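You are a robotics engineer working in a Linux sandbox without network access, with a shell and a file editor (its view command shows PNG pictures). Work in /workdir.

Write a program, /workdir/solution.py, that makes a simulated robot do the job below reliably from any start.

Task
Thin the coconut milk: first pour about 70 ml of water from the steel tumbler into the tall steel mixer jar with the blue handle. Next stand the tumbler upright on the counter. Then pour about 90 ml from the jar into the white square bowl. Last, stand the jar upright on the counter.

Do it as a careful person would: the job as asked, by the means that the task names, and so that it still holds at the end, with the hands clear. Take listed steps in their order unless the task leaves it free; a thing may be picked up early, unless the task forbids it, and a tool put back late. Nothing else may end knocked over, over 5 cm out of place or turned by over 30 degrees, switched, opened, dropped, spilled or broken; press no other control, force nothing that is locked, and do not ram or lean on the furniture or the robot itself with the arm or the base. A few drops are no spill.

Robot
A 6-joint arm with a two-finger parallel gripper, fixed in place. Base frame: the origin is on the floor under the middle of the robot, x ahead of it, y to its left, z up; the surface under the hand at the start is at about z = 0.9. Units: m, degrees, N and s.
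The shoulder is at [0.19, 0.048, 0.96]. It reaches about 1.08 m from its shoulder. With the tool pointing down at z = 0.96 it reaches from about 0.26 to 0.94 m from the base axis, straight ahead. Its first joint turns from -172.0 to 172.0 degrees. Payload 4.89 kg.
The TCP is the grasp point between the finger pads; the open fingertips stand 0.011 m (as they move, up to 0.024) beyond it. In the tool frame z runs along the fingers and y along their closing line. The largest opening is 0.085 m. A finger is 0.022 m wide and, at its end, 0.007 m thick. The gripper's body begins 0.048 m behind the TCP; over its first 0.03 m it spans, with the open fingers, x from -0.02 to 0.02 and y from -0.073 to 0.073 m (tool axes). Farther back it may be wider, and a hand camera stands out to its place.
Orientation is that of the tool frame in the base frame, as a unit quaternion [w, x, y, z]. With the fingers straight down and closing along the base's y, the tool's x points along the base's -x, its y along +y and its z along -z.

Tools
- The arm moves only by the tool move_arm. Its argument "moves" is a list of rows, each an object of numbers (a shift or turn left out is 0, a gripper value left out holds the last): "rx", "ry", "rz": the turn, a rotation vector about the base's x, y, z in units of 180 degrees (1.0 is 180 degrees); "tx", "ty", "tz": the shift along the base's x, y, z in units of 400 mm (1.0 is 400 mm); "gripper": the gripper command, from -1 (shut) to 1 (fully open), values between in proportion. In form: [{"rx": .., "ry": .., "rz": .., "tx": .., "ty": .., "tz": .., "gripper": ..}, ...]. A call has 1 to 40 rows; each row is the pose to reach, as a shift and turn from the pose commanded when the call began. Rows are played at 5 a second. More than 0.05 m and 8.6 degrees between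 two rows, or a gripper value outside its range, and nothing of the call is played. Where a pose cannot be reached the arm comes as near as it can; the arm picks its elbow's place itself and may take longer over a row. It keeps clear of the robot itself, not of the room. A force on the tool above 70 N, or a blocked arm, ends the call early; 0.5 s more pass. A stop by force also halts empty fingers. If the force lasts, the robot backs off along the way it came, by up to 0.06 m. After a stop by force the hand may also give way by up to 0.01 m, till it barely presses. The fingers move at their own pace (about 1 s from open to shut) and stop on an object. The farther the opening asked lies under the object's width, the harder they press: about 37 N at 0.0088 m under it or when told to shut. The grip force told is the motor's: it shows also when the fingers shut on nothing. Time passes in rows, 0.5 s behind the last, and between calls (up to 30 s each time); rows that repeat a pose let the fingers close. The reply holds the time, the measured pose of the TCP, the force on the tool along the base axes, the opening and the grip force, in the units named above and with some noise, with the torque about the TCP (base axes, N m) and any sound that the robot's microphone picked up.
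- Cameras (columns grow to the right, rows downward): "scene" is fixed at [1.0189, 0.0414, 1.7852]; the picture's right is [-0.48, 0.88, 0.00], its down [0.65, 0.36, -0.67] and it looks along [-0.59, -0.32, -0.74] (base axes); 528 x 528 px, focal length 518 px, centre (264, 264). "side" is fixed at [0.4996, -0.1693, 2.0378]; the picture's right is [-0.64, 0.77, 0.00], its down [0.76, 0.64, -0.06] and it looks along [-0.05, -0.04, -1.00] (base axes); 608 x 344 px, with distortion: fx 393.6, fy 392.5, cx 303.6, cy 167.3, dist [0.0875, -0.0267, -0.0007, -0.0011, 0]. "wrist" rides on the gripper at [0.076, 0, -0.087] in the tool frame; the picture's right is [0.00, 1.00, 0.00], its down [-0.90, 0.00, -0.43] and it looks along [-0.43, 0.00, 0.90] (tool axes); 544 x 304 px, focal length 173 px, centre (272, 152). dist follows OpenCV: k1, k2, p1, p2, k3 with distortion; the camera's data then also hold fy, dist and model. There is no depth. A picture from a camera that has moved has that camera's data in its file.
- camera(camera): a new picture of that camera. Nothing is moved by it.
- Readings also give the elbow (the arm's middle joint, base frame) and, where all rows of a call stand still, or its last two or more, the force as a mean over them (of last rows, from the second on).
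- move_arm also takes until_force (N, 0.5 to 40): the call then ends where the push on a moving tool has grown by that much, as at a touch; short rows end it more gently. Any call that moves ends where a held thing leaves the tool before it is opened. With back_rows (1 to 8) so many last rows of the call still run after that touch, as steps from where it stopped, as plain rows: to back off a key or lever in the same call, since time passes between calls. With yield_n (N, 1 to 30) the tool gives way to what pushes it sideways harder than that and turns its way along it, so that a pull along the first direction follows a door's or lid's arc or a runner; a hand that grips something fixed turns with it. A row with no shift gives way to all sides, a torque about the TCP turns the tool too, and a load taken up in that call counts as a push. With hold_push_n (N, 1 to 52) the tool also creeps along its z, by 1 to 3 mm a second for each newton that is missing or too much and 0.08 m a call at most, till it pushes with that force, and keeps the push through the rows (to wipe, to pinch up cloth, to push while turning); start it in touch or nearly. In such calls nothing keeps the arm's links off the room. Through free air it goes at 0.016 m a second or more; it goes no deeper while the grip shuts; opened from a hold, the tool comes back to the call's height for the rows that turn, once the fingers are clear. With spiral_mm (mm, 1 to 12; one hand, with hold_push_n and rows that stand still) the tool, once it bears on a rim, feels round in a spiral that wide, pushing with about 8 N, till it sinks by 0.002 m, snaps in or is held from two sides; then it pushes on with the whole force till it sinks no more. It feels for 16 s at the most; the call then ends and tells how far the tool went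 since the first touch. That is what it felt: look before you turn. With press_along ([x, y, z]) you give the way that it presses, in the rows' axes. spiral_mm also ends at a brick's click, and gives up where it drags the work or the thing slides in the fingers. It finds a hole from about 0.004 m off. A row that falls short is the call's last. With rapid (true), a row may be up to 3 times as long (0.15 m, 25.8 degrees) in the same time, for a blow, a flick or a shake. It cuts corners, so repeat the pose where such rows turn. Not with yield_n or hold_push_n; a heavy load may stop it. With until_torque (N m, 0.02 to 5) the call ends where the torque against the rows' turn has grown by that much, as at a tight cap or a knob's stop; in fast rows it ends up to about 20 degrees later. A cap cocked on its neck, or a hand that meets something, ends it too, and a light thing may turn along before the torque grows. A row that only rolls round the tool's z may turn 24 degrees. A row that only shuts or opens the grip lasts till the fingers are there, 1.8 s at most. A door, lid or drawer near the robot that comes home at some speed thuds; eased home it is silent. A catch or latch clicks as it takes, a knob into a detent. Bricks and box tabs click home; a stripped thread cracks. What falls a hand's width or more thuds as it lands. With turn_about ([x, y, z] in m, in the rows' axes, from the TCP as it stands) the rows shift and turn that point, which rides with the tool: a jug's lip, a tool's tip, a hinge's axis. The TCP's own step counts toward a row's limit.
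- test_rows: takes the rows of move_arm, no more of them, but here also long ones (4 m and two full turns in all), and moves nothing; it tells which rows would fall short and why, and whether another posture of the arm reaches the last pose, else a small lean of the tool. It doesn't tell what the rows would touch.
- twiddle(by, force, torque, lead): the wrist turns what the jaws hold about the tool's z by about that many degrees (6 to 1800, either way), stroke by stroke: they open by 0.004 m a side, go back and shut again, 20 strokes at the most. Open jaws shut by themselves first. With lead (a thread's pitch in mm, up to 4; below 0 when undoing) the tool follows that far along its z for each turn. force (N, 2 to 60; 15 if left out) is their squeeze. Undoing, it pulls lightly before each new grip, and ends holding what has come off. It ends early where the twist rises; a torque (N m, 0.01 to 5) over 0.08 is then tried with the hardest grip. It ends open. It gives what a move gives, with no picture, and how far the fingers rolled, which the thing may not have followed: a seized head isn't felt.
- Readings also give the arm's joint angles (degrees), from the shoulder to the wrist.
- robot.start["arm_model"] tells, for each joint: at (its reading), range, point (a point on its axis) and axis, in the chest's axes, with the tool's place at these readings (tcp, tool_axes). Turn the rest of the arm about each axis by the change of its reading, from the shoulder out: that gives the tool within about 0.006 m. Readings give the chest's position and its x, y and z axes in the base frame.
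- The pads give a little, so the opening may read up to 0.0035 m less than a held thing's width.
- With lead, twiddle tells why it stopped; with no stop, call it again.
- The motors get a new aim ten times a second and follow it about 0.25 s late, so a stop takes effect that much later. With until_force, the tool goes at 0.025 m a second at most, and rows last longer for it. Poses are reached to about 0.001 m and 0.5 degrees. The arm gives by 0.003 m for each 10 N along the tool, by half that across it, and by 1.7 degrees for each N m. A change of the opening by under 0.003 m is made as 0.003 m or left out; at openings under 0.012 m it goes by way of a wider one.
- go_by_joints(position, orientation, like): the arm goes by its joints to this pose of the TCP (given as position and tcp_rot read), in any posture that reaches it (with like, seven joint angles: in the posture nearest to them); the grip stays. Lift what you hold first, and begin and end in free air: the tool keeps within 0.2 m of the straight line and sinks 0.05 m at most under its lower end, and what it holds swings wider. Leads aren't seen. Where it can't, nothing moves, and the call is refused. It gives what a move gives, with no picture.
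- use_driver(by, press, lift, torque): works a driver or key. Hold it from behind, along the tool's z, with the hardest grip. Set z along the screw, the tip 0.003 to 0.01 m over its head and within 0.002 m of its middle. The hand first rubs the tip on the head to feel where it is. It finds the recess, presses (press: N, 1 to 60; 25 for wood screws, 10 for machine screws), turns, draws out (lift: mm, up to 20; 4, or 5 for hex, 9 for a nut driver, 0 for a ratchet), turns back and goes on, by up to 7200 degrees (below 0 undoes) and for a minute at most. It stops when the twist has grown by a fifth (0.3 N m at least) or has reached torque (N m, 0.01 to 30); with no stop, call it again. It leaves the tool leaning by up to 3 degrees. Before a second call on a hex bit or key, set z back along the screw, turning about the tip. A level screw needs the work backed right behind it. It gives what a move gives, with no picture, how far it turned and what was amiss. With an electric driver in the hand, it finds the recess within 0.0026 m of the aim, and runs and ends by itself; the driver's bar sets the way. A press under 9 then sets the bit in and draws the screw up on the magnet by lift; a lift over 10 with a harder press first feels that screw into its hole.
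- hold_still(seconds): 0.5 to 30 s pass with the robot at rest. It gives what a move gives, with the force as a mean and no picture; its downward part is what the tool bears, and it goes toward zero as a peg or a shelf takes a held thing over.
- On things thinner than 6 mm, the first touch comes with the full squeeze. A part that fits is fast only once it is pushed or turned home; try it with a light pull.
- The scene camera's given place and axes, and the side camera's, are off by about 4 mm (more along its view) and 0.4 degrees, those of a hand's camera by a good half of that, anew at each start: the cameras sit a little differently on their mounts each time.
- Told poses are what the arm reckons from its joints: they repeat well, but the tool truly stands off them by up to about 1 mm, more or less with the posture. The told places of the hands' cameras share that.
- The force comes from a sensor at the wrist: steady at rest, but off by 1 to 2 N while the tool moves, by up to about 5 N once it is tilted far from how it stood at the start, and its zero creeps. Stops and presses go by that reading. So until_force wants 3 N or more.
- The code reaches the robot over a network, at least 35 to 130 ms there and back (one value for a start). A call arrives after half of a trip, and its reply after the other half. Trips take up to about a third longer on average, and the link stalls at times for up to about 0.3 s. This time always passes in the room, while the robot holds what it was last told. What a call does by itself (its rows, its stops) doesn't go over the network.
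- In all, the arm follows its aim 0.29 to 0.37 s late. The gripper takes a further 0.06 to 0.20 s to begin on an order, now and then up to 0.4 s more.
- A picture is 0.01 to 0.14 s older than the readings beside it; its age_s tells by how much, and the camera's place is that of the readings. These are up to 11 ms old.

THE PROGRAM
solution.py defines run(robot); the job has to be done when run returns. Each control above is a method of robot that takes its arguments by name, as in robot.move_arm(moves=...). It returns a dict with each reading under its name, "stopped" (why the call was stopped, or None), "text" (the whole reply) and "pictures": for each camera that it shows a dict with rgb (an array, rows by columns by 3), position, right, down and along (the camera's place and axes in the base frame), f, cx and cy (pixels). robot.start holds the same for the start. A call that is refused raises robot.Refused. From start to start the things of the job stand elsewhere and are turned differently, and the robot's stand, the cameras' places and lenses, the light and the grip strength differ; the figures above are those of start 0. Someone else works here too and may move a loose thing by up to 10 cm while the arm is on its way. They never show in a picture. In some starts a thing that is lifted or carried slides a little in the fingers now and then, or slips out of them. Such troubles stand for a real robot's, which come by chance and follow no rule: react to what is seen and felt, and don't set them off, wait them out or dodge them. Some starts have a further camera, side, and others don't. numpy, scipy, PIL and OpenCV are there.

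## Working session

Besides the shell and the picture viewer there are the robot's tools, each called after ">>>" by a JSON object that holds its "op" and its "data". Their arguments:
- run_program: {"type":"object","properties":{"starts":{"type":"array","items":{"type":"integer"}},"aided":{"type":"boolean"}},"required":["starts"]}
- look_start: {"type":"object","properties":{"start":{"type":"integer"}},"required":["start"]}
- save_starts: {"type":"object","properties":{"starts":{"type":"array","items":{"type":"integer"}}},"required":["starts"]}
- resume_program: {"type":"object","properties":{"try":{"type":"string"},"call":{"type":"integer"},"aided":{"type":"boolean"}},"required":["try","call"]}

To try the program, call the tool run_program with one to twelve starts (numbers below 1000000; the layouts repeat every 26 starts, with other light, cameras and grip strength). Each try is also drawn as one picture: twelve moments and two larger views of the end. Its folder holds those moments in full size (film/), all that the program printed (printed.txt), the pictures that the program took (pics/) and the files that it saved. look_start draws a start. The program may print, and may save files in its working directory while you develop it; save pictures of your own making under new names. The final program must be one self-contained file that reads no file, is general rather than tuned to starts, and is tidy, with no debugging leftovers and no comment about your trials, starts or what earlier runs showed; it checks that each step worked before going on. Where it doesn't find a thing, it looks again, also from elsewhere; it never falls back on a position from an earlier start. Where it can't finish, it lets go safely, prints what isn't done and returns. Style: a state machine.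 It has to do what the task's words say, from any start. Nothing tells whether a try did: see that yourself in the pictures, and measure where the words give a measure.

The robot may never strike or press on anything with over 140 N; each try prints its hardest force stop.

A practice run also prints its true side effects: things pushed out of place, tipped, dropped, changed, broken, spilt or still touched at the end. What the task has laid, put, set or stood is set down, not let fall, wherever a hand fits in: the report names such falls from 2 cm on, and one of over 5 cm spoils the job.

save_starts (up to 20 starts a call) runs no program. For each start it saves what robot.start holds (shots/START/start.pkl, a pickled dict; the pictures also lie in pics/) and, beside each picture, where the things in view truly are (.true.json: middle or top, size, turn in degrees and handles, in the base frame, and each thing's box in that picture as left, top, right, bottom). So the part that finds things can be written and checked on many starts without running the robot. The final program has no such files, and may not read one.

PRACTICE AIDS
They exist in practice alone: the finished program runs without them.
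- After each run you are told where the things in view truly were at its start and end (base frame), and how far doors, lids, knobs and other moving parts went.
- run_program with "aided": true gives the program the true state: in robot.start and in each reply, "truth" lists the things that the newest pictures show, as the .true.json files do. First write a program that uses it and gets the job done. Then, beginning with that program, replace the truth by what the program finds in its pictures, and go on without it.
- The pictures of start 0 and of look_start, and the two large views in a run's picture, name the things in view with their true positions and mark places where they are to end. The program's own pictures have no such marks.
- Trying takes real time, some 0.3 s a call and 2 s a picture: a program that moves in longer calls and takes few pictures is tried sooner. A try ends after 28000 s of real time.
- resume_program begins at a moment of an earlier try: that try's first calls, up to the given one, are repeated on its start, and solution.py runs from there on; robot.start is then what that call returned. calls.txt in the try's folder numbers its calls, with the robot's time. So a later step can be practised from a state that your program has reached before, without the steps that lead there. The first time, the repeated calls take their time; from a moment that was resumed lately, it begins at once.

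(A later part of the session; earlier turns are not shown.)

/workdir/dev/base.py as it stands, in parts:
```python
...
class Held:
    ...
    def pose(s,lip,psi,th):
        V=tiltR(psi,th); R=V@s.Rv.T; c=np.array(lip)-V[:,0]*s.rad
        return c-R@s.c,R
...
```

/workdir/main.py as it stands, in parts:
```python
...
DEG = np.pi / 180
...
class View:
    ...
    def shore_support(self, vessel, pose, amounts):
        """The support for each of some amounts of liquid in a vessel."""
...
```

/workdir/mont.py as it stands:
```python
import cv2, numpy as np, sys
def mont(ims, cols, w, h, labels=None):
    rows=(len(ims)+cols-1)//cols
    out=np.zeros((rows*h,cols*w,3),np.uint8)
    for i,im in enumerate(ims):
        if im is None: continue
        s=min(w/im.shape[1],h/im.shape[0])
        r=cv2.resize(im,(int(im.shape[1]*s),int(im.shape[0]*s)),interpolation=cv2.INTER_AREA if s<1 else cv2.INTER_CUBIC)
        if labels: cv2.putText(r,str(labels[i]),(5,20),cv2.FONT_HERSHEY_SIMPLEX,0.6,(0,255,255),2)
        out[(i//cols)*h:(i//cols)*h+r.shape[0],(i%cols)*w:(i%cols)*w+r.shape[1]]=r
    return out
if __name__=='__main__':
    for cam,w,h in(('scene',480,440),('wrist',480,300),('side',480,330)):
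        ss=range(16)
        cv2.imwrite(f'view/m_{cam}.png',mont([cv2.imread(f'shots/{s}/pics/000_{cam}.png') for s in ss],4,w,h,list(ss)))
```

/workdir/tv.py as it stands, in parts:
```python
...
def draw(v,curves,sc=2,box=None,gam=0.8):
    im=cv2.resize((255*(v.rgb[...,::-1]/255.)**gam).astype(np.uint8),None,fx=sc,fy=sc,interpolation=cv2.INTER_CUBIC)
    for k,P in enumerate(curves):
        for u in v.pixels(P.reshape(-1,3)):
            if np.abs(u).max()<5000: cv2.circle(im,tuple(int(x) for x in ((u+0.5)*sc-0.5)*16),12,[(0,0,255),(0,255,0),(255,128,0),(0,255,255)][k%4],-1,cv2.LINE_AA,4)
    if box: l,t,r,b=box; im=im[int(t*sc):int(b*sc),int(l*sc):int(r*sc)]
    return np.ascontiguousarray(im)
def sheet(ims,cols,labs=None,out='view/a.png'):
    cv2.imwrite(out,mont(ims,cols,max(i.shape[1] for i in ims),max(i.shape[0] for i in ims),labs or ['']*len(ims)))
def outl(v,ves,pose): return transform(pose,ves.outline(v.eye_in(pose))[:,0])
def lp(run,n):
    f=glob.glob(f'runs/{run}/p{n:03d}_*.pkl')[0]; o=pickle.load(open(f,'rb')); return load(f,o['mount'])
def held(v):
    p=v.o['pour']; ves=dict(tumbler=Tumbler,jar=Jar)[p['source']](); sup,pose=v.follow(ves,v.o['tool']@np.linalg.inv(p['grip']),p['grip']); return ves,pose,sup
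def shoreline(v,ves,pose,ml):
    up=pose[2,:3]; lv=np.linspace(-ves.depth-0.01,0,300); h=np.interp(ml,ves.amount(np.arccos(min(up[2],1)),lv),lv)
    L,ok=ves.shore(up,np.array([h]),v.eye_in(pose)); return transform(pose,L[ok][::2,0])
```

>>> {"op": "run_program", "data": {"starts": [1,2,3,4]}}

```text
start 1: the program crashed; ended at 153 s after 73 calls; force stops 0; side effects: none; picture: runs/014_start1/film.png
truly, at the start (base frame, m): steel tumbler middle [0.57, -0.71, 0.953], turned 50.0 degrees; mixer jar middle [0.52, -0.414, 1.008], turned -107.0 degrees; black granite counter top [0.85, -0.35, 0.9], turned -90.0 degrees; square bowl middle [0.791, -0.133, 0.932], turned -79.0 degrees
truly, at the end (base frame, m): steel tumbler middle [0.57, -0.71, 0.953], turned 50.0 degrees; mixer jar middle [0.519, -0.414, 1.008], turned -108.0 degrees; black granite counter top [0.85, -0.35, 0.9], turned -90.0 degrees; square bowl middle [0.791, -0.133, 0.932], turned -79.0 degrees; chilli paste bowl middle [0.685, -0.153, 0.918], turned -90.0 degrees; square plate middle [0.745, -0.094, 0.908], turned -85.0 degrees; strainer middle [0.897, -0.344, 0.976], turned -139.0 degrees; coconut pulp middle [0.961, -0.29, 0.967]; steel pot middle [0.963, -0.289, 0.95], turned -90.0 degrees; teaspoon middle [0.95, 0.015, 0.907], turned -6.0 degrees; steel bowl middle [0.95, 0.125, 0.928], turned -90.0 degrees; measuring jug middle [0.75, 0.185, 0.972], turned -110.0 degrees
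truly, parts that move: mixer speed dial turns from 0 (shut) to 105 (open) degrees: -0 at the start, -0 to -0 on the way, -0 at the end; socket switch turns from -8 (shut) to 8 (open) degrees: 8 at the start, 8 to 8 on the way, 8 at the end
measure tumbler full 175.0 model 175.0 poured 0.0
measure tumbler full 175.0 model 99.6 poured 73.0
Poured about 73 ml from the tumbler into the jar; the tumbler stands upright.
measure jar full 521.5 model 521.5 poured 0.0
Setback in 'tip': a move was refused (the controller broke the call off; the robot may have moved).
Traceback (most recent call last):
  File "solution.py", line 1098, in run
    Job(robot).run()
    ~~~~~~~~~~~~~~^^
  File "solution.py", line 794, in run
    state = state()
  File "solution.py", line 1119, in w
    return fn(orig, *a, **k)
  File "solution.py", line 1225, in _state
    extra = "full %.1f model %.1f poured %.1f" % (p.full, p.content, p.poured)
            ~~~~~~~~~~~~~~~~~~~~~~~~~~~~~~~~~~~^~~~~~~~~~~~~~~~~~~~~~~~~~~~~~~
TypeError: must be real number, not NoneType

start 2: the program crashed; ended at 158 s after 73 calls; force stops 0; side effects: none; picture: runs/014_start2/film.png
truly, at the start (base frame, m): steel tumbler middle [0.559, -0.683, 0.953], turned -61.0 degrees; mixer jar middle [0.421, -0.187, 1.008], turned 173.0 degrees; black granite counter top [0.8, -0.35, 0.9], turned -90.0 degrees; square bowl middle [0.741, -0.133, 0.932], turned -79.0 degrees
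truly, at the end (base frame, m): steel tumbler middle [0.559, -0.683, 0.953], turned -60.0 degrees; mixer jar middle [0.421, -0.186, 1.008], turned 173.0 degrees; black granite counter top [0.8, -0.35, 0.9], turned -90.0 degrees; square bowl middle [0.741, -0.133, 0.932], turned -79.0 degrees; chilli paste bowl middle [0.635, -0.153, 0.918], turned -90.0 degrees; square plate middle [0.695, -0.094, 0.908], turned -85.0 degrees; strainer middle [0.847, -0.344, 0.976], turned -139.0 degrees; coconut pulp middle [0.911, -0.29, 0.967]; steel pot middle [0.913, -0.289, 0.95], turned -90.0 degrees; teaspoon middle [0.9, 0.015, 0.907], turned -6.0 degrees; measuring jug middle [0.7, 0.185, 0.972], turned -110.0 degrees; steel bowl middle [0.9, 0.125, 0.928], turned -90.0 degrees
truly, parts that move: mixer speed dial turns from 0 (shut) to 105 (open) degrees: -0 at the start, -0 to -0 on the way, -0 at the end; top right counter unit drawer slides from 0 (shut) to 475 (open) mm: 0 at the start, 0 to 0 on the way, 0 at the end; mixer reset button slides from 0 (shut) to 3 (open) mm: -0 at the start, -0 to -0 on the way, -0 at the end; second right counter unit drawer slides from 0 (shut) to 475 (open) mm: 0 at the start, 0 to 0 on the way, 0 at the end
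measure tumbler full 207.5 model 207.5 poured 0.0
measure tumbler full 207.5 model 135.1 poured 68.0
Poured about 68 ml from the tumbler into the jar; the tumbler stands upright.
measure jar full 508.0 model 508.0 poured 0.0
Setback in 'tip': a move was refused (the controller broke the call off; the robot may have moved).
Setback in 'bring_back': the arm fell short of its goal.
Traceback (most recent call last):
  File "solution.py", line 1098, in run
    Job(robot).run()
    ~~~~~~~~~~~~~~^^
  File "solution.py", line 794, in run
    state = state()
  File "solution.py", line 1119, in w
    return fn(orig, *a, **k)
  File "solution.py", line 1225, in _state
    extra = "full %.1f model %.1f poured %.1f" % (p.full, p.content, p.poured)
            ~~~~~~~~~~~~~~~~~~~~~~~~~~~~~~~~~~~^~~~~~~~~~~~~~~~~~~~~~~~~~~~~~~
TypeError: must be real number, not NoneType

start 3: the program ran to its end; ended at 224 s after 120 calls; force stops 0; side effects: none; picture: runs/014_start3/film.png
truly, at the start (base frame, m): steel tumbler middle [0.56, -0.69, 0.953], turned 32.0 degrees; mixer jar middle [0.533, -0.35, 1.008], turned 105.0 degrees; black granite counter top [0.85, -0.35, 0.9], turned -90.0 degrees; square bowl middle [0.791, -0.133, 0.932], turned -79.0 degrees
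truly, at the end (base frame, m): steel tumbler middle [0.559, -0.689, 0.953], turned 21.0 degrees; mixer jar middle [0.53, -0.35, 1.008], turned 111.0 degrees; black granite counter top [0.85, -0.35, 0.9], turned -90.0 degrees; square bowl middle [0.791, -0.133, 0.932], turned -79.0 degrees
truly, parts that move: top right counter unit drawer slides from 0 (shut) to 475 (open) mm: 0 at the start, 0 to 0 on the way, 0 at the end; mixer speed dial turns from 0 (shut) to 105 (open) degrees: -0 at the start, -0 to -0 on the way, -0 at the end
Setback in 'lift': the tumbler has slid in the fingers.
Setback in 'lift': the tumbler has slid in the fingers.
measure tumbler full 185.5 model 185.5 poured 0.0
measure tumbler full 185.5 model 111.0 poured 72.0
Poured about 72 ml from the tumbler into the jar; the tumbler stands upright.
measure jar full 510.0 model 510.0 poured 0.0
measure jar full 510.0 model 412.6 poured 109.0
check_bowl jar full 514.9 model 412.6 poured 113.9
Poured about 114 ml from the jar into the bowl; the jar stands upright.

start 4: the program crashed; ended at 159 s after 73 calls; force stops 0; side effects: none; picture: runs/014_start4/film.png
truly, at the start (base frame, m): steel tumbler middle [0.547, -0.622, 0.953], turned -70.0 degrees; mixer jar middle [0.46, -0.113, 1.008], turned -142.0 degrees; black granite counter top [0.85, -0.3, 0.9], turned -90.0 degrees; square bowl middle [0.791, -0.083, 0.932], turned -79.0 degrees
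truly, at the end (base frame, m): steel tumbler middle [0.547, -0.624, 0.953], turned -58.0 degrees; mixer jar middle [0.457, -0.11, 1.008], turned -148.0 degrees; black granite counter top [0.85, -0.3, 0.9], turned -90.0 degrees; square bowl middle [0.791, -0.083, 0.932], turned -79.0 degrees; chilli paste bowl middle [0.685, -0.103, 0.918], turned -90.0 degrees; square plate middle [0.745, -0.044, 0.908], turned -85.0 degrees; strainer middle [0.897, -0.294, 0.976], turned -139.0 degrees; coconut pulp middle [0.961, -0.24, 0.967]; steel pot middle [0.963, -0.239, 0.95], turned -90.0 degrees; teaspoon middle [0.95, 0.065, 0.907], turned -6.0 degrees; measuring jug middle [0.75, 0.235, 0.972], turned -110.0 degrees; steel bowl middle [0.95, 0.175, 0.928], turned -90.0 degrees
truly, parts that move: mixer speed dial turns from 0 (shut) to 105 (open) degrees: -0 at the start, -0 to -0 on the way, -0 at the end
measure tumbler full 159.0 model 159.0 poured 0.0
measure tumbler full 159.0 model 86.5 poured 75.0
Poured about 75 ml from the tumbler into the jar; the tumbler stands upright.
measure jar full 506.5 model 506.5 poured 0.0
Setback in 'tip': a move was refused (the controller broke the call off; the robot may have moved).
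Setback in 'bring_back': the arm fell short of its goal.
Traceback (most recent call last):
  File "solution.py", line 1098, in run
    Job(robot).run()
    ~~~~~~~~~~~~~~^^
  File "solution.py", line 794, in run
    state = state()
  File "solution.py", line 1119, in w
    return fn(orig, *a, **k)
  File "solution.py", line 1225, in _state
    extra = "full %.1f model %.1f poured %.1f" % (p.full, p.content, p.poured)
            ~~~~~~~~~~~~~~~~~~~~~~~~~~~~~~~~~~~^~~~~~~~~~~~~~~~~~~~~~~~~~~~~~~
TypeError: must be real number, not NoneType
```

```bash
cd /workdir; for s in 1 2 4; do echo == $s; tail -22 runs/014_start$s/log.txt; tail -22 runs/014_start$s/calls.txt | cut -c1-260; done
```

```text
== 1
 112.8 carry          #24 follow sup 0.44 d [ 0.5 -0.4  0.4] [-0.05  0.12 -0.  ] tilt 0.12 gap 0.0047 25.8 F [-0.5, 0.3, -12.3]
 112.8 carry          done cpu 0.5 
 115.9 measure        #25 follow sup 0.44 d [-0.2  0.  -0.1] [ 0.04 -0.01 -0.  ] tilt 0.11 gap 0.0047 26.1 F [-0.2, -0.2, -12.7]
 115.9 measure        #25 shore jar 521.5 ml sup 0.58
 115.9 measure        #26 shore jar 521.5 ml sup 0.59
 115.9 measure        #27 shore jar 521.0 ml sup 0.60
 115.9 measure        done cpu 1.2 full 521.5 model 521.5 poured 0.0
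 115.9 aim            search bowl [(1.49, [0.792, -0.128]), (1.09, [0.789, -0.141]), (0.55, [0.796, -0.121]), (0.39, [0.795, -0.15])]
 124.0 aim            #30 follow sup 0.53 d [-0.8  0.9  2.7] [ 0.35 -1.86 -0.35] tilt 53.24 gap 0.0044 26.4 F [-0.3, 2.5, -11.7]
 124.0 aim            #30 misses free 0.03 sup 0.86 [0.    0.001 0.   ]
 124.0 aim            done cpu 1.0 
 124.0 tip            schedule content 521.5 missing 90.0 from 55.1 peak 65.11 end 57.1 brim 61.1
 124.0 tip            TROUBLE a move was refused (the controller broke the call off; the robot may have moved)
 124.0 recover        done cpu 0.0 
 140.9 bring_back     done cpu 0.1 
 140.9 set_down       #31 follow sup 0.43 d [  5.7   0.1 -10.6] [1.32 5.26 0.49] tilt 5.42 gap 0.0047 26.1 F [0.0, 0.8, -11.4]
 144.8 set_down       done cpu 0.4 landed dz -10.1 F [0.0, -1.1, -9.4]
 148.3 release        done cpu 0.0 
 148.3 check_standing #32 sight jar moved 0.9 sup 0.74 [ 0.5239 -0.3923  1.115 ] mount [ 2.7766 -0.5548  9.5184] [0. 0. 0.]
 148.3 check_standing done cpu 0.3 
 153.1 check_bowl     #33 sight bowl moved 2.0 sup 0.51 [ 0.7918 -0.136   0.958 ] mount [ 2.7892 -0.5966  9.4611] [0. 0. 0.]
 153.1 check_bowl     #33 shore bowl 90.0 ml sup 0.65
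51 109.0 s move_arm
52 109.0 s camera
53 112.8 s move_arm
54 112.8 s camera
55 115.9 s hold_still
56 116.0 s camera
57 116.4 s camera
58 116.6 s camera
59 117.5 s camera
60 117.8 s camera
61 124.0 s move_arm
62 124.0 s camera
63 138.0 s move_arm
64 140.9 s move_arm
65 141.0 s camera
66 142.7 s move_arm
67 144.8 s move_arm
68 146.5 s move_arm
69 148.3 s move_arm
70 148.4 s camera
71 153.1 s move_arm
72 153.2 s camera
== 2
 118.7 measure        #25 follow sup 0.43 d [ 0.2 -0.  -0.1] [-0.4   0.26  0.  ] tilt 0.29 gap 0.0052 28.3 F [-0.4, -0.8, -12.0]
 118.7 measure        #25 shore jar 507.5 ml sup 0.45
 118.7 measure        #26 shore jar 508.0 ml sup 0.45
 118.7 measure        #27 shore jar 508.0 ml sup 0.45
 118.7 measure        done cpu 1.2 full 508.0 model 508.0 poured 0.0
 118.7 aim            search bowl [(0.51, [0.742, -0.137]), (0.15, [0.735, -0.139]), (0.12, [0.752, -0.144]), (0.07, [0.685, -0.241])]
 126.6 aim            #30 follow sup 0.53 d [-0.1  0.3  2.5] [ 0.46 -2.06  0.  ] tilt 53.46 gap 0.0048 27.8 F [0.6, -4.1, -15.6]
 126.6 aim            #30 misses free 0.07 sup 0.85 [-0.001 -0.002  0.   ]
 126.6 aim            done cpu 1.1 
 126.6 tip            schedule content 508.0 missing 90.0 from 55.5 peak 65.58 end 57.5 brim 61.5
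 126.6 tip            TROUBLE a move was refused (the controller broke the call off; the robot may have moved)
 126.6 recover        done cpu 0.0 
 140.3 bring_back     TROUBLE the arm fell short of its goal
 140.3 recover        done cpu 0.0 
 146.2 bring_back     done cpu 0.0 
 146.2 set_down       #31 follow sup 0.46 d [-0.9  0.2 -3.3] [ 1.07  1.16 -0.  ] tilt 1.58 gap 0.0052 27.9 F [-0.2, -0.8, -11.4]
 150.1 set_down       done cpu 0.3 landed dz -2.4 F [-0.6, -0.7, -8.6]
 153.5 release        done cpu 0.0 
 153.5 check_standing #32 sight jar moved 1.3 sup 0.74 [ 0.4464 -0.1863  1.115 ] mount [-1.0294 -0.1229  2.9188] [0. 0. 0.]
 153.5 check_standing done cpu 0.3 
 157.5 check_bowl     #33 sight bowl moved 1.5 sup 0.51 [ 0.7411 -0.1336  0.958 ] mount [-1.0698 -0.0851  2.8822] [0. 0. 0.]
 157.5 check_bowl     #33 shore bowl 96.0 ml sup 0.67
51 108.8 s move_arm
52 108.9 s camera
53 115.5 s move_arm
54 115.6 s camera
55 118.7 s hold_still
56 118.8 s camera
57 119.2 s camera
58 119.4 s camera
59 120.2 s camera
60 120.4 s camera
61 126.6 s move_arm
62 126.7 s camera
63 140.3 s move_arm
64 146.2 s move_arm
65 146.3 s camera
66 148.0 s move_arm
67 150.1 s move_arm
68 151.8 s move_arm
69 153.5 s move_arm
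70 153.6 s camera
71 157.5 s move_arm
72 157.6 s camera
== 4
 120.8 measure        #25 follow sup 0.40 d [0.1 0.2 0.4] [-0.18  0.18  0.  ] tilt 1.38 gap 0.0039 39.3 F [0.0, 0.5, -12.2]
 120.8 measure        #25 shore jar 506.5 ml sup 0.58
 120.8 measure        #26 shore jar 506.5 ml sup 0.60
 120.8 measure        #27 shore jar 507.0 ml sup 0.58
 120.8 measure        done cpu 1.3 full 506.5 model 506.5 poured 0.0
 120.8 aim            search bowl [(0.91, [0.789, -0.078]), (0.91, [0.789, -0.078]), (0.46, [0.786, -0.085]), (0.42, [0.805, -0.075])]
 129.1 aim            #30 follow sup 0.53 d [ 1.2 -0.2 -3.1] [ 1.29 -0.95  0.  ] tilt 54.62 gap 0.0028 37.6 F [-1.2, -1.0, -13.1]
 129.1 aim            #30 misses free 0.12 sup 0.85 [-0.002 -0.001  0.   ]
 129.1 aim            done cpu 1.3 
 129.1 tip            schedule content 506.5 missing 90.0 from 55.6 peak 65.63 end 57.6 brim 61.6
 129.1 tip            TROUBLE a move was refused (the controller broke the call off; the robot may have moved)
 129.1 recover        done cpu 0.0 
 143.0 bring_back     TROUBLE the arm fell short of its goal
 143.0 recover        done cpu 0.0 
 146.7 bring_back     done cpu 0.0 
 146.7 set_down       #31 follow sup 0.49 d [ 0.6 -0.1 -7.3] [0.55 0.95 0.  ] tilt 1.09 gap 0.0028 38.1 F [0.3, -1.1, -10.7]
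 150.8 set_down       done cpu 0.3 landed dz -3.0 F [0.9, -0.3, -8.0]
 154.4 release        done cpu 0.0 
 154.4 check_standing #32 sight jar moved 3.0 sup 0.71 [ 0.4778 -0.0942  1.115 ] mount [ 0.7937 -0.8372  3.3791] [0. 0. 0.]
 154.4 check_standing done cpu 0.5 
 159.3 check_bowl     #33 sight bowl moved 0.7 sup 0.82 [ 0.7914 -0.0842  0.958 ] mount [ 0.1451 -0.8052  3.4157] [0. 0. 0.]
 159.3 check_bowl     #33 shore bowl 110.5 ml sup 1.08
51 113.4 s move_arm
52 113.5 s camera
53 117.7 s move_arm
54 117.8 s camera
55 120.8 s hold_still
56 120.9 s camera
57 121.4 s camera
58 121.6 s camera
59 122.5 s camera
60 122.8 s camera
61 129.1 s move_arm
62 129.2 s camera
63 143.0 s move_arm
64 146.7 s move_arm
65 146.8 s camera
66 148.6 s move_arm
67 150.8 s move_arm
68 152.6 s move_arm
69 154.4 s move_arm
70 154.6 s camera
71 159.3 s move_arm
72 159.4 s camera
```

```bash
cd /workdir && cat runs/014_start3/log.txt; ls -la --time-style=full-iso runs/014_start1 | head -60
```

```text
   0.0 survey         search tumbler [(1.31, [0.56, -0.698]), (1.3, [0.56, -0.698]), (0.46, [0.842, 0.233]), (0.38, [0.651, -0.821])]
   0.0 survey         search jar [(1.57, [0.538, -0.383]), (1.54, [0.538, -0.383]), (1.13, [0.537, -0.361]), (0.24, [0.953, -0.305])]
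   0.0 survey         search bowl [(1.18, [0.787, -0.142]), (1.11, [0.787, -0.142]), (0.73, [0.793, -0.135]), (0.47, [0.952, 0.125])]
   0.0 survey         done cpu 3.9 
   9.4 inspect        #1 sight jar moved 7.7 sup 1.06 [ 0.5424 -0.3769  1.115 ] mount [-0.0067 -0.3718  1.5414] [0. 0. 0.]
  13.9 inspect        #2 sight tumbler moved 4.8 sup 1.09 [ 0.5588 -0.6936  1.005 ] mount [-0.0944  0.0716 -0.6692] [0. 0. 0.]
  13.9 inspect        done cpu 0.8 
  13.9 plan           done cpu 0.4 az -18 yaw -24
  18.9 reach          #3 sight tumbler moved 2.1 sup 0.88 [ 0.5609 -0.6942  1.005 ] mount [-0.052  -1.9859 -1.3503] [0. 0. 0.]
  21.2 reach          #4 sight tumbler moved 1.0 sup 0.86 [ 0.5616 -0.6935  1.005 ] mount [-0.5493 -2.6527 -1.5663] [0. 0. 0.]
  23.3 reach          #5 sight tumbler moved 0.6 sup 0.82 [ 0.5622 -0.6934  1.005 ] mount [-0.7491 -2.9183 -1.6527] [0. 0. 0.]
  23.3 reach          done cpu 1.0 
  25.4 grasp          done cpu 0.0 
  29.0 lift           #6 follow sup 0.80 d [  7.   -2.4 -26.7] [-0.06  6.73  0.  ] tilt 6.73 gap 0.0698 37.6 F [1.5, 1.0, -2.9]
  29.0 lift           TROUBLE the tumbler has slid in the fingers
  29.0 recover        done cpu 0.0 
  29.0 bring_back     done cpu 0.0 
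  29.0 set_down       #7 follow sup 0.83 d [ 0.1 -0.1 -0.2] [ 0.    0.07 -0.  ] tilt 6.79 gap 0.0698 37.6 F [1.5, 1.0, -2.9]
  35.1 set_down       done cpu 0.3 landed dz -0.3 F [2.5, 1.3, 0.5]
  40.4 release        done cpu 0.0 
  40.4 check_standing #8 sight tumbler moved 1.4 sup 0.88 [ 0.5608 -0.693   1.005 ] mount [-0.4544 -2.3502 -1.5636] [0. 0. 0.]
  40.4 check_standing done cpu 0.3 
  40.4 review         done cpu 0.0 
  44.1 inspect        #9 sight jar moved 2.6 sup 0.84 [ 0.5403 -0.3752  1.115 ] mount [-2.3206 -2.3259 -1.1727] [0. 0. 0.]
  47.5 inspect        #10 sight tumbler moved 2.4 sup 1.07 [ 0.56   -0.6908  1.005 ] mount [-2.4409 -1.9791 -1.823 ] [0. 0. 0.]
  47.5 inspect        done cpu 0.6 
  47.5 plan           done cpu 0.2 az -18 yaw -24
  52.0 reach          #11 sight tumbler moved 0.9 sup 0.91 [ 0.5608 -0.691   1.005 ] mount [-2.4785 -1.9317 -1.8901] [0. 0. 0.]
  54.4 reach          #12 sight tumbler moved 0.7 sup 0.83 [ 0.5613 -0.6905  1.005 ] mount [-2.4832 -2.0107 -1.9439] [0. 0. 0.]
  56.5 reach          #13 sight tumbler moved 0.6 sup 0.75 [ 0.5619 -0.6905  1.005 ] mount [-2.4866 -2.0649 -1.9808] [0. 0. 0.]
  56.5 reach          done cpu 1.1 
  58.6 grasp          done cpu 0.0 
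  62.2 lift           #14 follow sup 0.74 d [  5.6   0.1 -22. ] [-0.83 11.5   0.06] tilt 11.53 gap 0.069 37.6 F [1.2, 0.8, -3.1]
  62.2 lift           TROUBLE the tumbler has slid in the fingers
  62.2 recover        done cpu 0.0 
  62.2 bring_back     done cpu 0.0 
  62.2 set_down       #15 follow sup 0.73 d [-0.  0.  0.] [-0.09  0.04 -0.  ] tilt 11.58 gap 0.069 37.6 F [1.2, 0.8, -3.1]
  68.3 set_down       done cpu 0.4 landed dz 0.2 F [1.8, 2.1, 0.7]
  73.3 release        done cpu 0.0 
  73.3 check_standing #16 sight tumbler moved 1.9 sup 0.84 [ 0.5601 -0.6898  1.005 ] mount [-2.4686 -1.8154 -1.9312] [0. 0. 0.]
  73.3 check_standing done cpu 0.3 
  73.3 review         done cpu 0.0 
  77.2 inspect        #17 sight jar moved 0.2 sup 0.77 [ 0.5405 -0.3752  1.115 ] mount [-2.4504 -2.2101 -1.5159] [0. 0. 0.]
  80.8 inspect        #18 sight tumbler moved 0.4 sup 1.10 [ 0.5598 -0.6898  1.005 ] mount [-2.484  -2.0181 -1.7639] [0. 0. 0.]
  80.8 inspect        done cpu 0.7 
  80.8 plan           done cpu 0.2 az -18 yaw -24
  85.2 reach          #19 sight tumbler moved 1.0 sup 0.91 [ 0.5607 -0.6902  1.005 ] mount [-2.5213 -1.9955 -1.8222] [0. 0. 0.]
  87.6 reach          #20 sight tumbler moved 0.3 sup 0.82 [ 0.5608 -0.6899  1.005 ] mount [-2.5198 -2.06   -1.8541] [0. 0. 0.]
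  89.8 reach          #21 sight tumbler moved 0.5 sup 0.64 [ 0.5613 -0.6899  1.005 ] mount [-2.5185 -2.1139 -1.8808] [0. 0. 0.]
  89.8 reach          done cpu 1.3 
  92.0 grasp          done cpu 0.0 
  95.5 lift           #22 follow sup 0.80 d [ 1.2  0.3 -1. ] [-0.14 -0.19  0.  ] tilt 0.24 gap 0.0671 37.7 F [1.9, 1.3, -3.1]
  95.5 lift           done cpu 0.3 
 100.2 carry          #23 follow sup 0.79 d [-0.3 -0.   0.2] [-0.18  0.14 -0.  ] tilt 0.23 gap 0.0671 37.4 F [1.8, 1.4, -3.1]
 100.2 carry          done cpu 0.4 
 105.9 measure        #24 follow sup 0.87 d [ 0.2  0.1 -0. ] [0.11 0.18 0.  ] tilt 22.18 gap 0.0671 37.5 F [1.1, 0.4, -3.5]
 105.9 measure        #24 shore tumbler 185.5 ml sup 0.91
 105.9 measure        #25 shore tumbler 185.5 ml sup 0.90
 105.9 measure        #26 shore tumbler 185.5 ml sup 0.91
 105.9 measure        done cpu 0.6 full 185.5 model 185.5 poured 0.0
 105.9 aim            search jar [(0.96, [0.538, -0.383]), (0.96, [0.538, -0.383]), (0.96, [0.538, -0.383]), (0.92, [0.538, -0.382])]
 110.0 aim            #29 follow sup 0.81 d [ 0.5 -0.2  0.6] [ 0.01 -0.25 -0.  ] tilt 44.25 gap 0.0671 37.2 F [0.2, 0.5, -2.6]
 110.0 aim            #29 misses free 0.49 sup 1.02 [ 0.001 -0.001  0.   ]
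 110.0 aim            done cpu 0.9 
 110.0 tip            schedule content 185.5 missing 70.0 from 44.5 peak 65.93 end 51.4 brim 51.5
 118.3 tip            #30 follow sup 0.79 d [-0.4 -0.1  0.1] [ 0.21  0.24 -0.  ] tilt 51.67 gap 0.0671 37.0 F [0.2, 0.2, -2.7]
 118.3 tip            done cpu 0.6 full 185.5 model 111.0 poured 0.0
 124.7 measure        #31 follow sup 0.81 d [-1.   0.3  1.6] [-0.14 -2.66 -0.  ] tilt 19.34 gap 0.0671 36.3 F [0.8, 1.2, -2.2]
 124.7 measure        #31 shore tumbler 110.5 ml sup 0.69
 124.7 measure        #32 shore tumbler 110.5 ml sup 0.70
 124.7 measure        #33 shore tumbler 110.5 ml sup 0.68
 124.7 measure        done cpu 0.7 full 185.5 model 111.0 poured 72.0
 132.4 bring_back     done cpu 0.0 
 132.4 set_down       #34 follow sup 0.87 d [-0.3  0.1 -0.6] [-0.01 -0.72 -0.01] tilt 0.72 gap 0.0671 36.2 F [1.4, 1.7, -2.1]
 138.6 set_down       done cpu 0.5 landed dz -1.2 F [1.8, 0.7, -0.2]
 143.8 release        done cpu 0.0 
 143.8 check_standing #35 sight tumbler moved 0.7 sup 0.91 [ 0.561  -0.6905  1.005 ] mount [-2.518  -2.1376 -1.8977] [0. 0. 0.]
 143.8 check_standing done cpu 0.3 
 143.8 review         done cpu 0.0 
 150.1 inspect        #36 sight bowl moved 9.2 sup 0.57 [ 0.7921 -0.1343  0.958 ] mount [-2.5172 -2.0633 -1.965 ] [0. 0. 0.]
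 150.1 inspect        done cpu 0.3 
 150.1 plan           done cpu 0.1 az 420 yaw 330
 156.3 reach          #37 sight jar moved 3.7 sup 0.55 [ 0.5387 -0.3719  1.115 ] mount [-2.4877 -1.6992 -1.9142] [0. 0. 0.]
 158.5 reach          #38 sight jar moved 0.4 sup 0.38 [ 0.5383 -0.3722  1.115 ] mount [-2.4705 -1.5799 -2.0091] [0. 0. 0.]
 158.5 reach          done cpu 0.9 
 160.9 grasp          done cpu 0.0 
 164.5 lift           #39 follow sup 0.40 d [ 0.4  4.9 -3.3] [-0.74  1.11 -0.35] tilt 1.33 gap 0.0039 35.0 F [-0.4, 0.5, -12.8]
 164.5 lift           done cpu 0.3 
 170.2 carry          #40 follow sup 0.37 d [-0.9 -0.6 -3.8] [-0.43 -0.59  0.  ] tilt 0.73 gap 0.0027 33.5 F [-1.1, 0.4, -13.3]
 170.2 carry          done cpu 0.4 
 173.1 measure        #41 follow sup 0.35 d [-0.1  0.  -0.3] [ 0.06 -0.09  0.  ] tilt 0.77 gap 0.0027 33.9 F [-1.0, 0.5, -12.9]
 173.1 measure        #41 shore jar 509.5 ml sup 0.59
 173.1 measure        #42 shore jar 510.0 ml sup 0.59
 173.1 measure        #43 shore jar 510.0 ml sup 0.59
 173.1 measure        done cpu 1.2 full 510.0 model 510.0 poured 0.0
 173.1 aim            search bowl [(1.12, [0.787, -0.142]), (1.12, [0.787, -0.142]), (0.69, [0.792, -0.136]), (0.31, [0.682, -0.141])]
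 181.9 aim            #46 follow sup 0.52 d [-0.6  1.   2.8] [-0.19 -1.43  0.  ] tilt 54.02 gap 0.0027 34.4 F [1.2, -0.7, -11.9]
 181.9 aim            #46 misses free 0.09 sup 0.87 [-0.001 -0.001  0.   ]
 181.9 aim            done cpu 1.2 
 181.9 tip            schedule content 510.0 missing 90.0 from 55.5 peak 65.51 end 57.5 brim 61.5
 190.3 tip            #47 follow sup 0.49 d [ 0.2 -0.9 -0.3] [-0.15  0.19  0.  ] tilt 57.66 gap 0.0027 33.6 F [1.0, -0.1, -11.2]
 190.3 tip            done cpu 0.7 full 510.0 model 412.6 poured 0.0
 199.4 measure        #48 follow sup 0.37 d [-0.2  1.2 -5.7] [-0.7   1.45  0.  ] tilt 1.61 gap 0.0031 33.4 F [-0.3, 1.0, -11.6]
 199.4 measure        #48 shore jar 399.0 ml sup 0.70
 199.4 measure        #49 shore jar 400.0 ml sup 0.70
 199.4 measure        #50 shore jar 399.0 ml sup 0.71
 199.4 measure        done cpu 0.8 full 510.0 model 412.6 poured 109.0
 206.7 bring_back     done cpu 0.0 
 206.7 set_down       #51 follow sup 0.41 d [ 1.9  0.6 -1.6] [-0.08 -0.02  0.36] tilt 0.08 gap 0.0031 33.6 F [-0.1, 0.6, -11.6]
 210.4 set_down       done cpu 0.5 landed dz -1.1 F [0.1, 0.1, -10.2]
 213.9 release        done cpu 0.0 
 213.9 check_standing #52 sight jar moved 0.8 sup 0.63 [ 0.5383 -0.3714  1.115 ] mount [-2.5008 -1.7465 -1.8702] [0. 0. 0.]
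 213.9 check_standing done cpu 0.4 
 218.3 check_bowl     #53 sight bowl moved 0.6 sup 1.10 [ 0.7917 -0.134   0.958 ] mount [-2.5282 -1.7082 -1.8807] [0. 0. 0.]
 218.3 check_bowl     #53 shore bowl 115.5 ml sup 1.16
 218.3 check_bowl     done cpu 0.4 full 514.9 model 412.6 poured 113.9
 218.3 review         done cpu 0.0 
 224.0 retire         done cpu 0.0 
total 18396
drwxr-xr-x  4 agent agent    4096 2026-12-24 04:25:10.868955487 +0000 .
drwxr-xr-x 22 agent agent    4096 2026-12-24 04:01:45.577018597 +0000 ..
-rw-r--r--  1 agent agent    1324 1970-01-01 00:00:00.000000000 +0000 calls.txt
drwxr-xr-x  2 agent agent    4096 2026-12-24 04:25:10.852955488 +0000 film
-rw-r--r--  1 agent agent 1312602 1970-01-01 00:00:00.000000000 +0000 film.png
-rw-r--r--  1 agent agent    5832 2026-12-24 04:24:22.320957667 +0000 log.txt
-rw-r--r--  1 agent agent  498790 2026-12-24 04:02:09.691909039 +0000 p001_inspect_wrist.pkl
-rw-r--r--  1 agent agent  498800 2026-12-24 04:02:17.001492079 +0000 p002_inspect_wrist.pkl
-rw-r--r--  1 agent agent  499075 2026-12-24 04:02:44.726647169 +0000 p003_reach_wrist.pkl
-rw-r--r--  1 agent agent  498999 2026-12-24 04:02:49.975755547 +0000 p004_reach_wrist.pkl
-rw-r--r--  1 agent agent  498997 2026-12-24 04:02:55.882059734 +0000 p005_reach_wrist.pkl
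-rw-r--r--  1 agent agent  499005 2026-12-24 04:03:10.197014797 +0000 p006_lift_wrist.pkl
-rw-r--r--  1 agent agent  499159 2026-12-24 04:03:21.316708661 +0000 p007_carry_wrist.pkl
-rw-r--r--  1 agent agent  499112 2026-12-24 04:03:34.451489966 +0000 p008_measure_wrist.pkl
-rw-r--r--  1 agent agent  499112 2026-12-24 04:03:36.463460321 +0000 p009_measure_wrist.pkl
-rw-r--r--  1 agent agent  499112 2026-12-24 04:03:37.816231491 +0000 p010_measure_wrist.pkl
-rw-r--r--  1 agent agent  839352 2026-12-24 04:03:39.516207074 +0000 p011_aim_scene.pkl
-rw-r--r--  1 agent agent  630563 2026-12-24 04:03:41.318423550 +0000 p012_aim_side.pkl
-rw-r--r--  1 agent agent  499182 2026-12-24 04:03:59.516236052 +0000 p013_aim_wrist.pkl
-rw-r--r--  1 agent agent  499173 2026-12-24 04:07:54.099780642 +0000 p014_tip_wrist.pkl
-rw-r--r--  1 agent agent  499127 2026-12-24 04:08:52.777807519 +0000 p015_measure_wrist.pkl
-rw-r--r--  1 agent agent  499127 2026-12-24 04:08:56.258508980 +0000 p016_measure_wrist.pkl
-rw-r--r--  1 agent agent  499127 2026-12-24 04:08:58.668999147 +0000 p017_measure_wrist.pkl
-rw-r--r--  1 agent agent  499167 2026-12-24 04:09:22.584998073 +0000 p018_set_down_wrist.pkl
-rw-r--r--  1 agent agent  499168 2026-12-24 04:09:54.529447931 +0000 p019_check_standing_wrist.pkl
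-rw-r--r--  1 agent agent  498789 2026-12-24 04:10:13.141167226 +0000 p020_inspect_wrist.pkl
-rw-r--r--  1 agent agent  499074 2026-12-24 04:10:32.060843651 +0000 p021_reach_wrist.pkl
-rw-r--r--  1 agent agent  498992 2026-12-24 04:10:39.225562775 +0000 p022_reach_wrist.pkl
-rw-r--r--  1 agent agent  499006 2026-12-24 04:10:58.586457833 +0000 p023_lift_wrist.pkl
-rw-r--r--  1 agent agent  499167 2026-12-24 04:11:11.094262356 +0000 p024_carry_wrist.pkl
-rw-r--r--  1 agent agent  499121 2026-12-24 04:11:20.917632945 +0000 p025_measure_wrist.pkl
-rw-r--r--  1 agent agent  499121 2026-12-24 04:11:23.637987592 +0000 p026_measure_wrist.pkl
-rw-r--r--  1 agent agent  499121 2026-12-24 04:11:25.432992556 +0000 p027_measure_wrist.pkl
-rw-r--r--  1 agent agent  839361 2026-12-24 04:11:31.359381384 +0000 p028_aim_scene.pkl
-rw-r--r--  1 agent agent  630572 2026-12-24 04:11:33.726651775 +0000 p029_aim_side.pkl
-rw-r--r--  1 agent agent  499192 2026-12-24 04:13:03.244771287 +0000 p030_aim_wrist.pkl
-rw-r--r--  1 agent agent  499172 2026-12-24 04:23:33.397365877 +0000 p031_set_down_wrist.pkl
-rw-r--r--  1 agent agent  499160 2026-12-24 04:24:08.897812275 +0000 p032_check_standing_wrist.pkl
-rw-r--r--  1 agent agent  499164 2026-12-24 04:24:21.996185324 +0000 p033_check_bowl_wrist.pkl
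drwxr-xr-x  2 agent agent    4096 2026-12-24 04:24:21.988699145 +0000 pics
-rw-r--r--  1 agent agent    1030 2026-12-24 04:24:22.320957667 +0000 printed.txt
-rw-r--r--  1 agent agent   54603 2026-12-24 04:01:45.591428281 +0000 solution.py
```

```bash
cd /workdir && cat tv.py; cat > c12.py <<'E'
from tv import *
R=[('013_start9',30,31,92),('013_start0',37,38,95.5),('014_start1',30,None,90),('014_start2',30,None,96),('014_start3',46,47,115.5),('014_start4',30,None,110.5)]
E
```

```text
import sys,pickle,glob,time
from main import *
from mont import mont
np.set_printoptions(precision=4,suppress=True,linewidth=200)
def load(f,mount=np.eye(4)):
    f=sorted(glob.glob(f))[0]; o=pickle.load(open(f,'rb')); k,p=list(o['pictures'].items())[0]
    v=View(p,mount if k=='wrist' else np.eye(4)); v.o=o; v.name=f.split('/')[-1][:-4]; v.T={t['name']:t for t in o.get('truth',[])}; return v
def tpose(T,v):
    t=T[dict(tumbler='steel tumbler',jar='mixer jar',bowl='square bowl')[v.name]]
    return v.standing((np.array(t['centre'])-(0.027*heading(t['yaw']*DEG) if v.name=='jar' else 0))[:2],t['yaw']*DEG)
def draw(v,curves,sc=2,box=None,gam=0.8):
    im=cv2.resize((255*(v.rgb[...,::-1]/255.)**gam).astype(np.uint8),None,fx=sc,fy=sc,interpolation=cv2.INTER_CUBIC)
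    for k,P in enumerate(curves):
        for u in v.pixels(P.reshape(-1,3)):
            if np.abs(u).max()<5000: cv2.circle(im,tuple(int(x) for x in ((u+0.5)*sc-0.5)*16),12,[(0,0,255),(0,255,0),(255,128,0),(0,255,255)][k%4],-1,cv2.LINE_AA,4)
    if box: l,t,r,b=box; im=im[int(t*sc):int(b*sc),int(l*sc):int(r*sc)]
    return np.ascontiguousarray(im)
def sheet(ims,cols,labs=None,out='view/a.png'):
    cv2.imwrite(out,mont(ims,cols,max(i.shape[1] for i in ims),max(i.shape[0] for i in ims),labs or ['']*len(ims)))
def outl(v,ves,pose): return transform(pose,ves.outline(v.eye_in(pose))[:,0])
def lp(run,n):
    f=glob.glob(f'runs/{run}/p{n:03d}_*.pkl')[0]; o=pickle.load(open(f,'rb')); return load(f,o['mount'])
def held(v):
    p=v.o['pour']; ves=dict(tumbler=Tumbler,jar=Jar)[p['source']](); sup,pose=v.follow(ves,v.o['tool']@np.linalg.inv(p['grip']),p['grip']); return ves,pose,sup
def shoreline(v,ves,pose,ml):
    up=pose[2,:3]; lv=np.linspace(-ves.depth-0.01,0,300); h=np.interp(ml,ves.amount(np.arccos(min(up[2],1)),lv),lv)
    L,ok=ves.shore(up,np.array([h]),v.eye_in(pose)); return transform(pose,L[ok][::2,0])
```

```bash
cd /workdir && cat > c12.py <<'E'
from tv import *
R=[('013_start9',30,31,92,511.5),('013_start0',37,38,95.5,508.5),('014_start1',30,None,90,521.5),('014_start2',30,None,96,508),('014_start3',46,47,115.5,510),('014_start4',30,None,110.5,506.5)]
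ims=[];labs=[]
for run,a,b,bowl,full in R:
    out=[]
    for n in (a,b):
        if not n: continue
        v=lp(run,n); ves,pose,sup=held(v)
        am=np.arange(330,600,0.5); s=v.shore_support(ves,pose,am)
        out.append((am[s.argmax()],round(s.max(),2),round(np.arccos(pose[2,2])/DEG,2)))
        ims.append(draw(v,[outl(v,ves,pose)[::3],shoreline(v,ves,pose,am[s.argmax()])[::2]],sc=1.6)); labs.append(f'{run} {n}')
    print(run,'full',full,'bowl',bowl,out)
sheet(ims,2,labs)
E
python3 c12.py
```

```text
013_start9 full 511.5 bowl 92 [(np.float64(466.5), np.float32(0.76), np.float64(51.73)), (np.float64(386.0), np.float32(0.73), np.float64(57.71))]
013_start0 full 508.5 bowl 95.5 [(np.float64(481.0), np.float32(0.57), np.float64(53.56)), (np.float64(387.5), np.float32(0.63), np.float64(57.8))]
014_start1 full 521.5 bowl 90 [(np.float64(461.0), np.float32(0.45), np.float64(53.24))]
014_start2 full 508 bowl 96 [(np.float64(474.0), np.float32(0.73), np.float64(53.46))]
014_start3 full 510 bowl 115.5 [(np.float64(484.5), np.float32(0.79), np.float64(54.02)), (np.float64(386.0), np.float32(0.78), np.float64(57.66))]
014_start4 full 506.5 bowl 110.5 [(np.float64(495.5), np.float32(0.56), np.float64(54.62))]
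```

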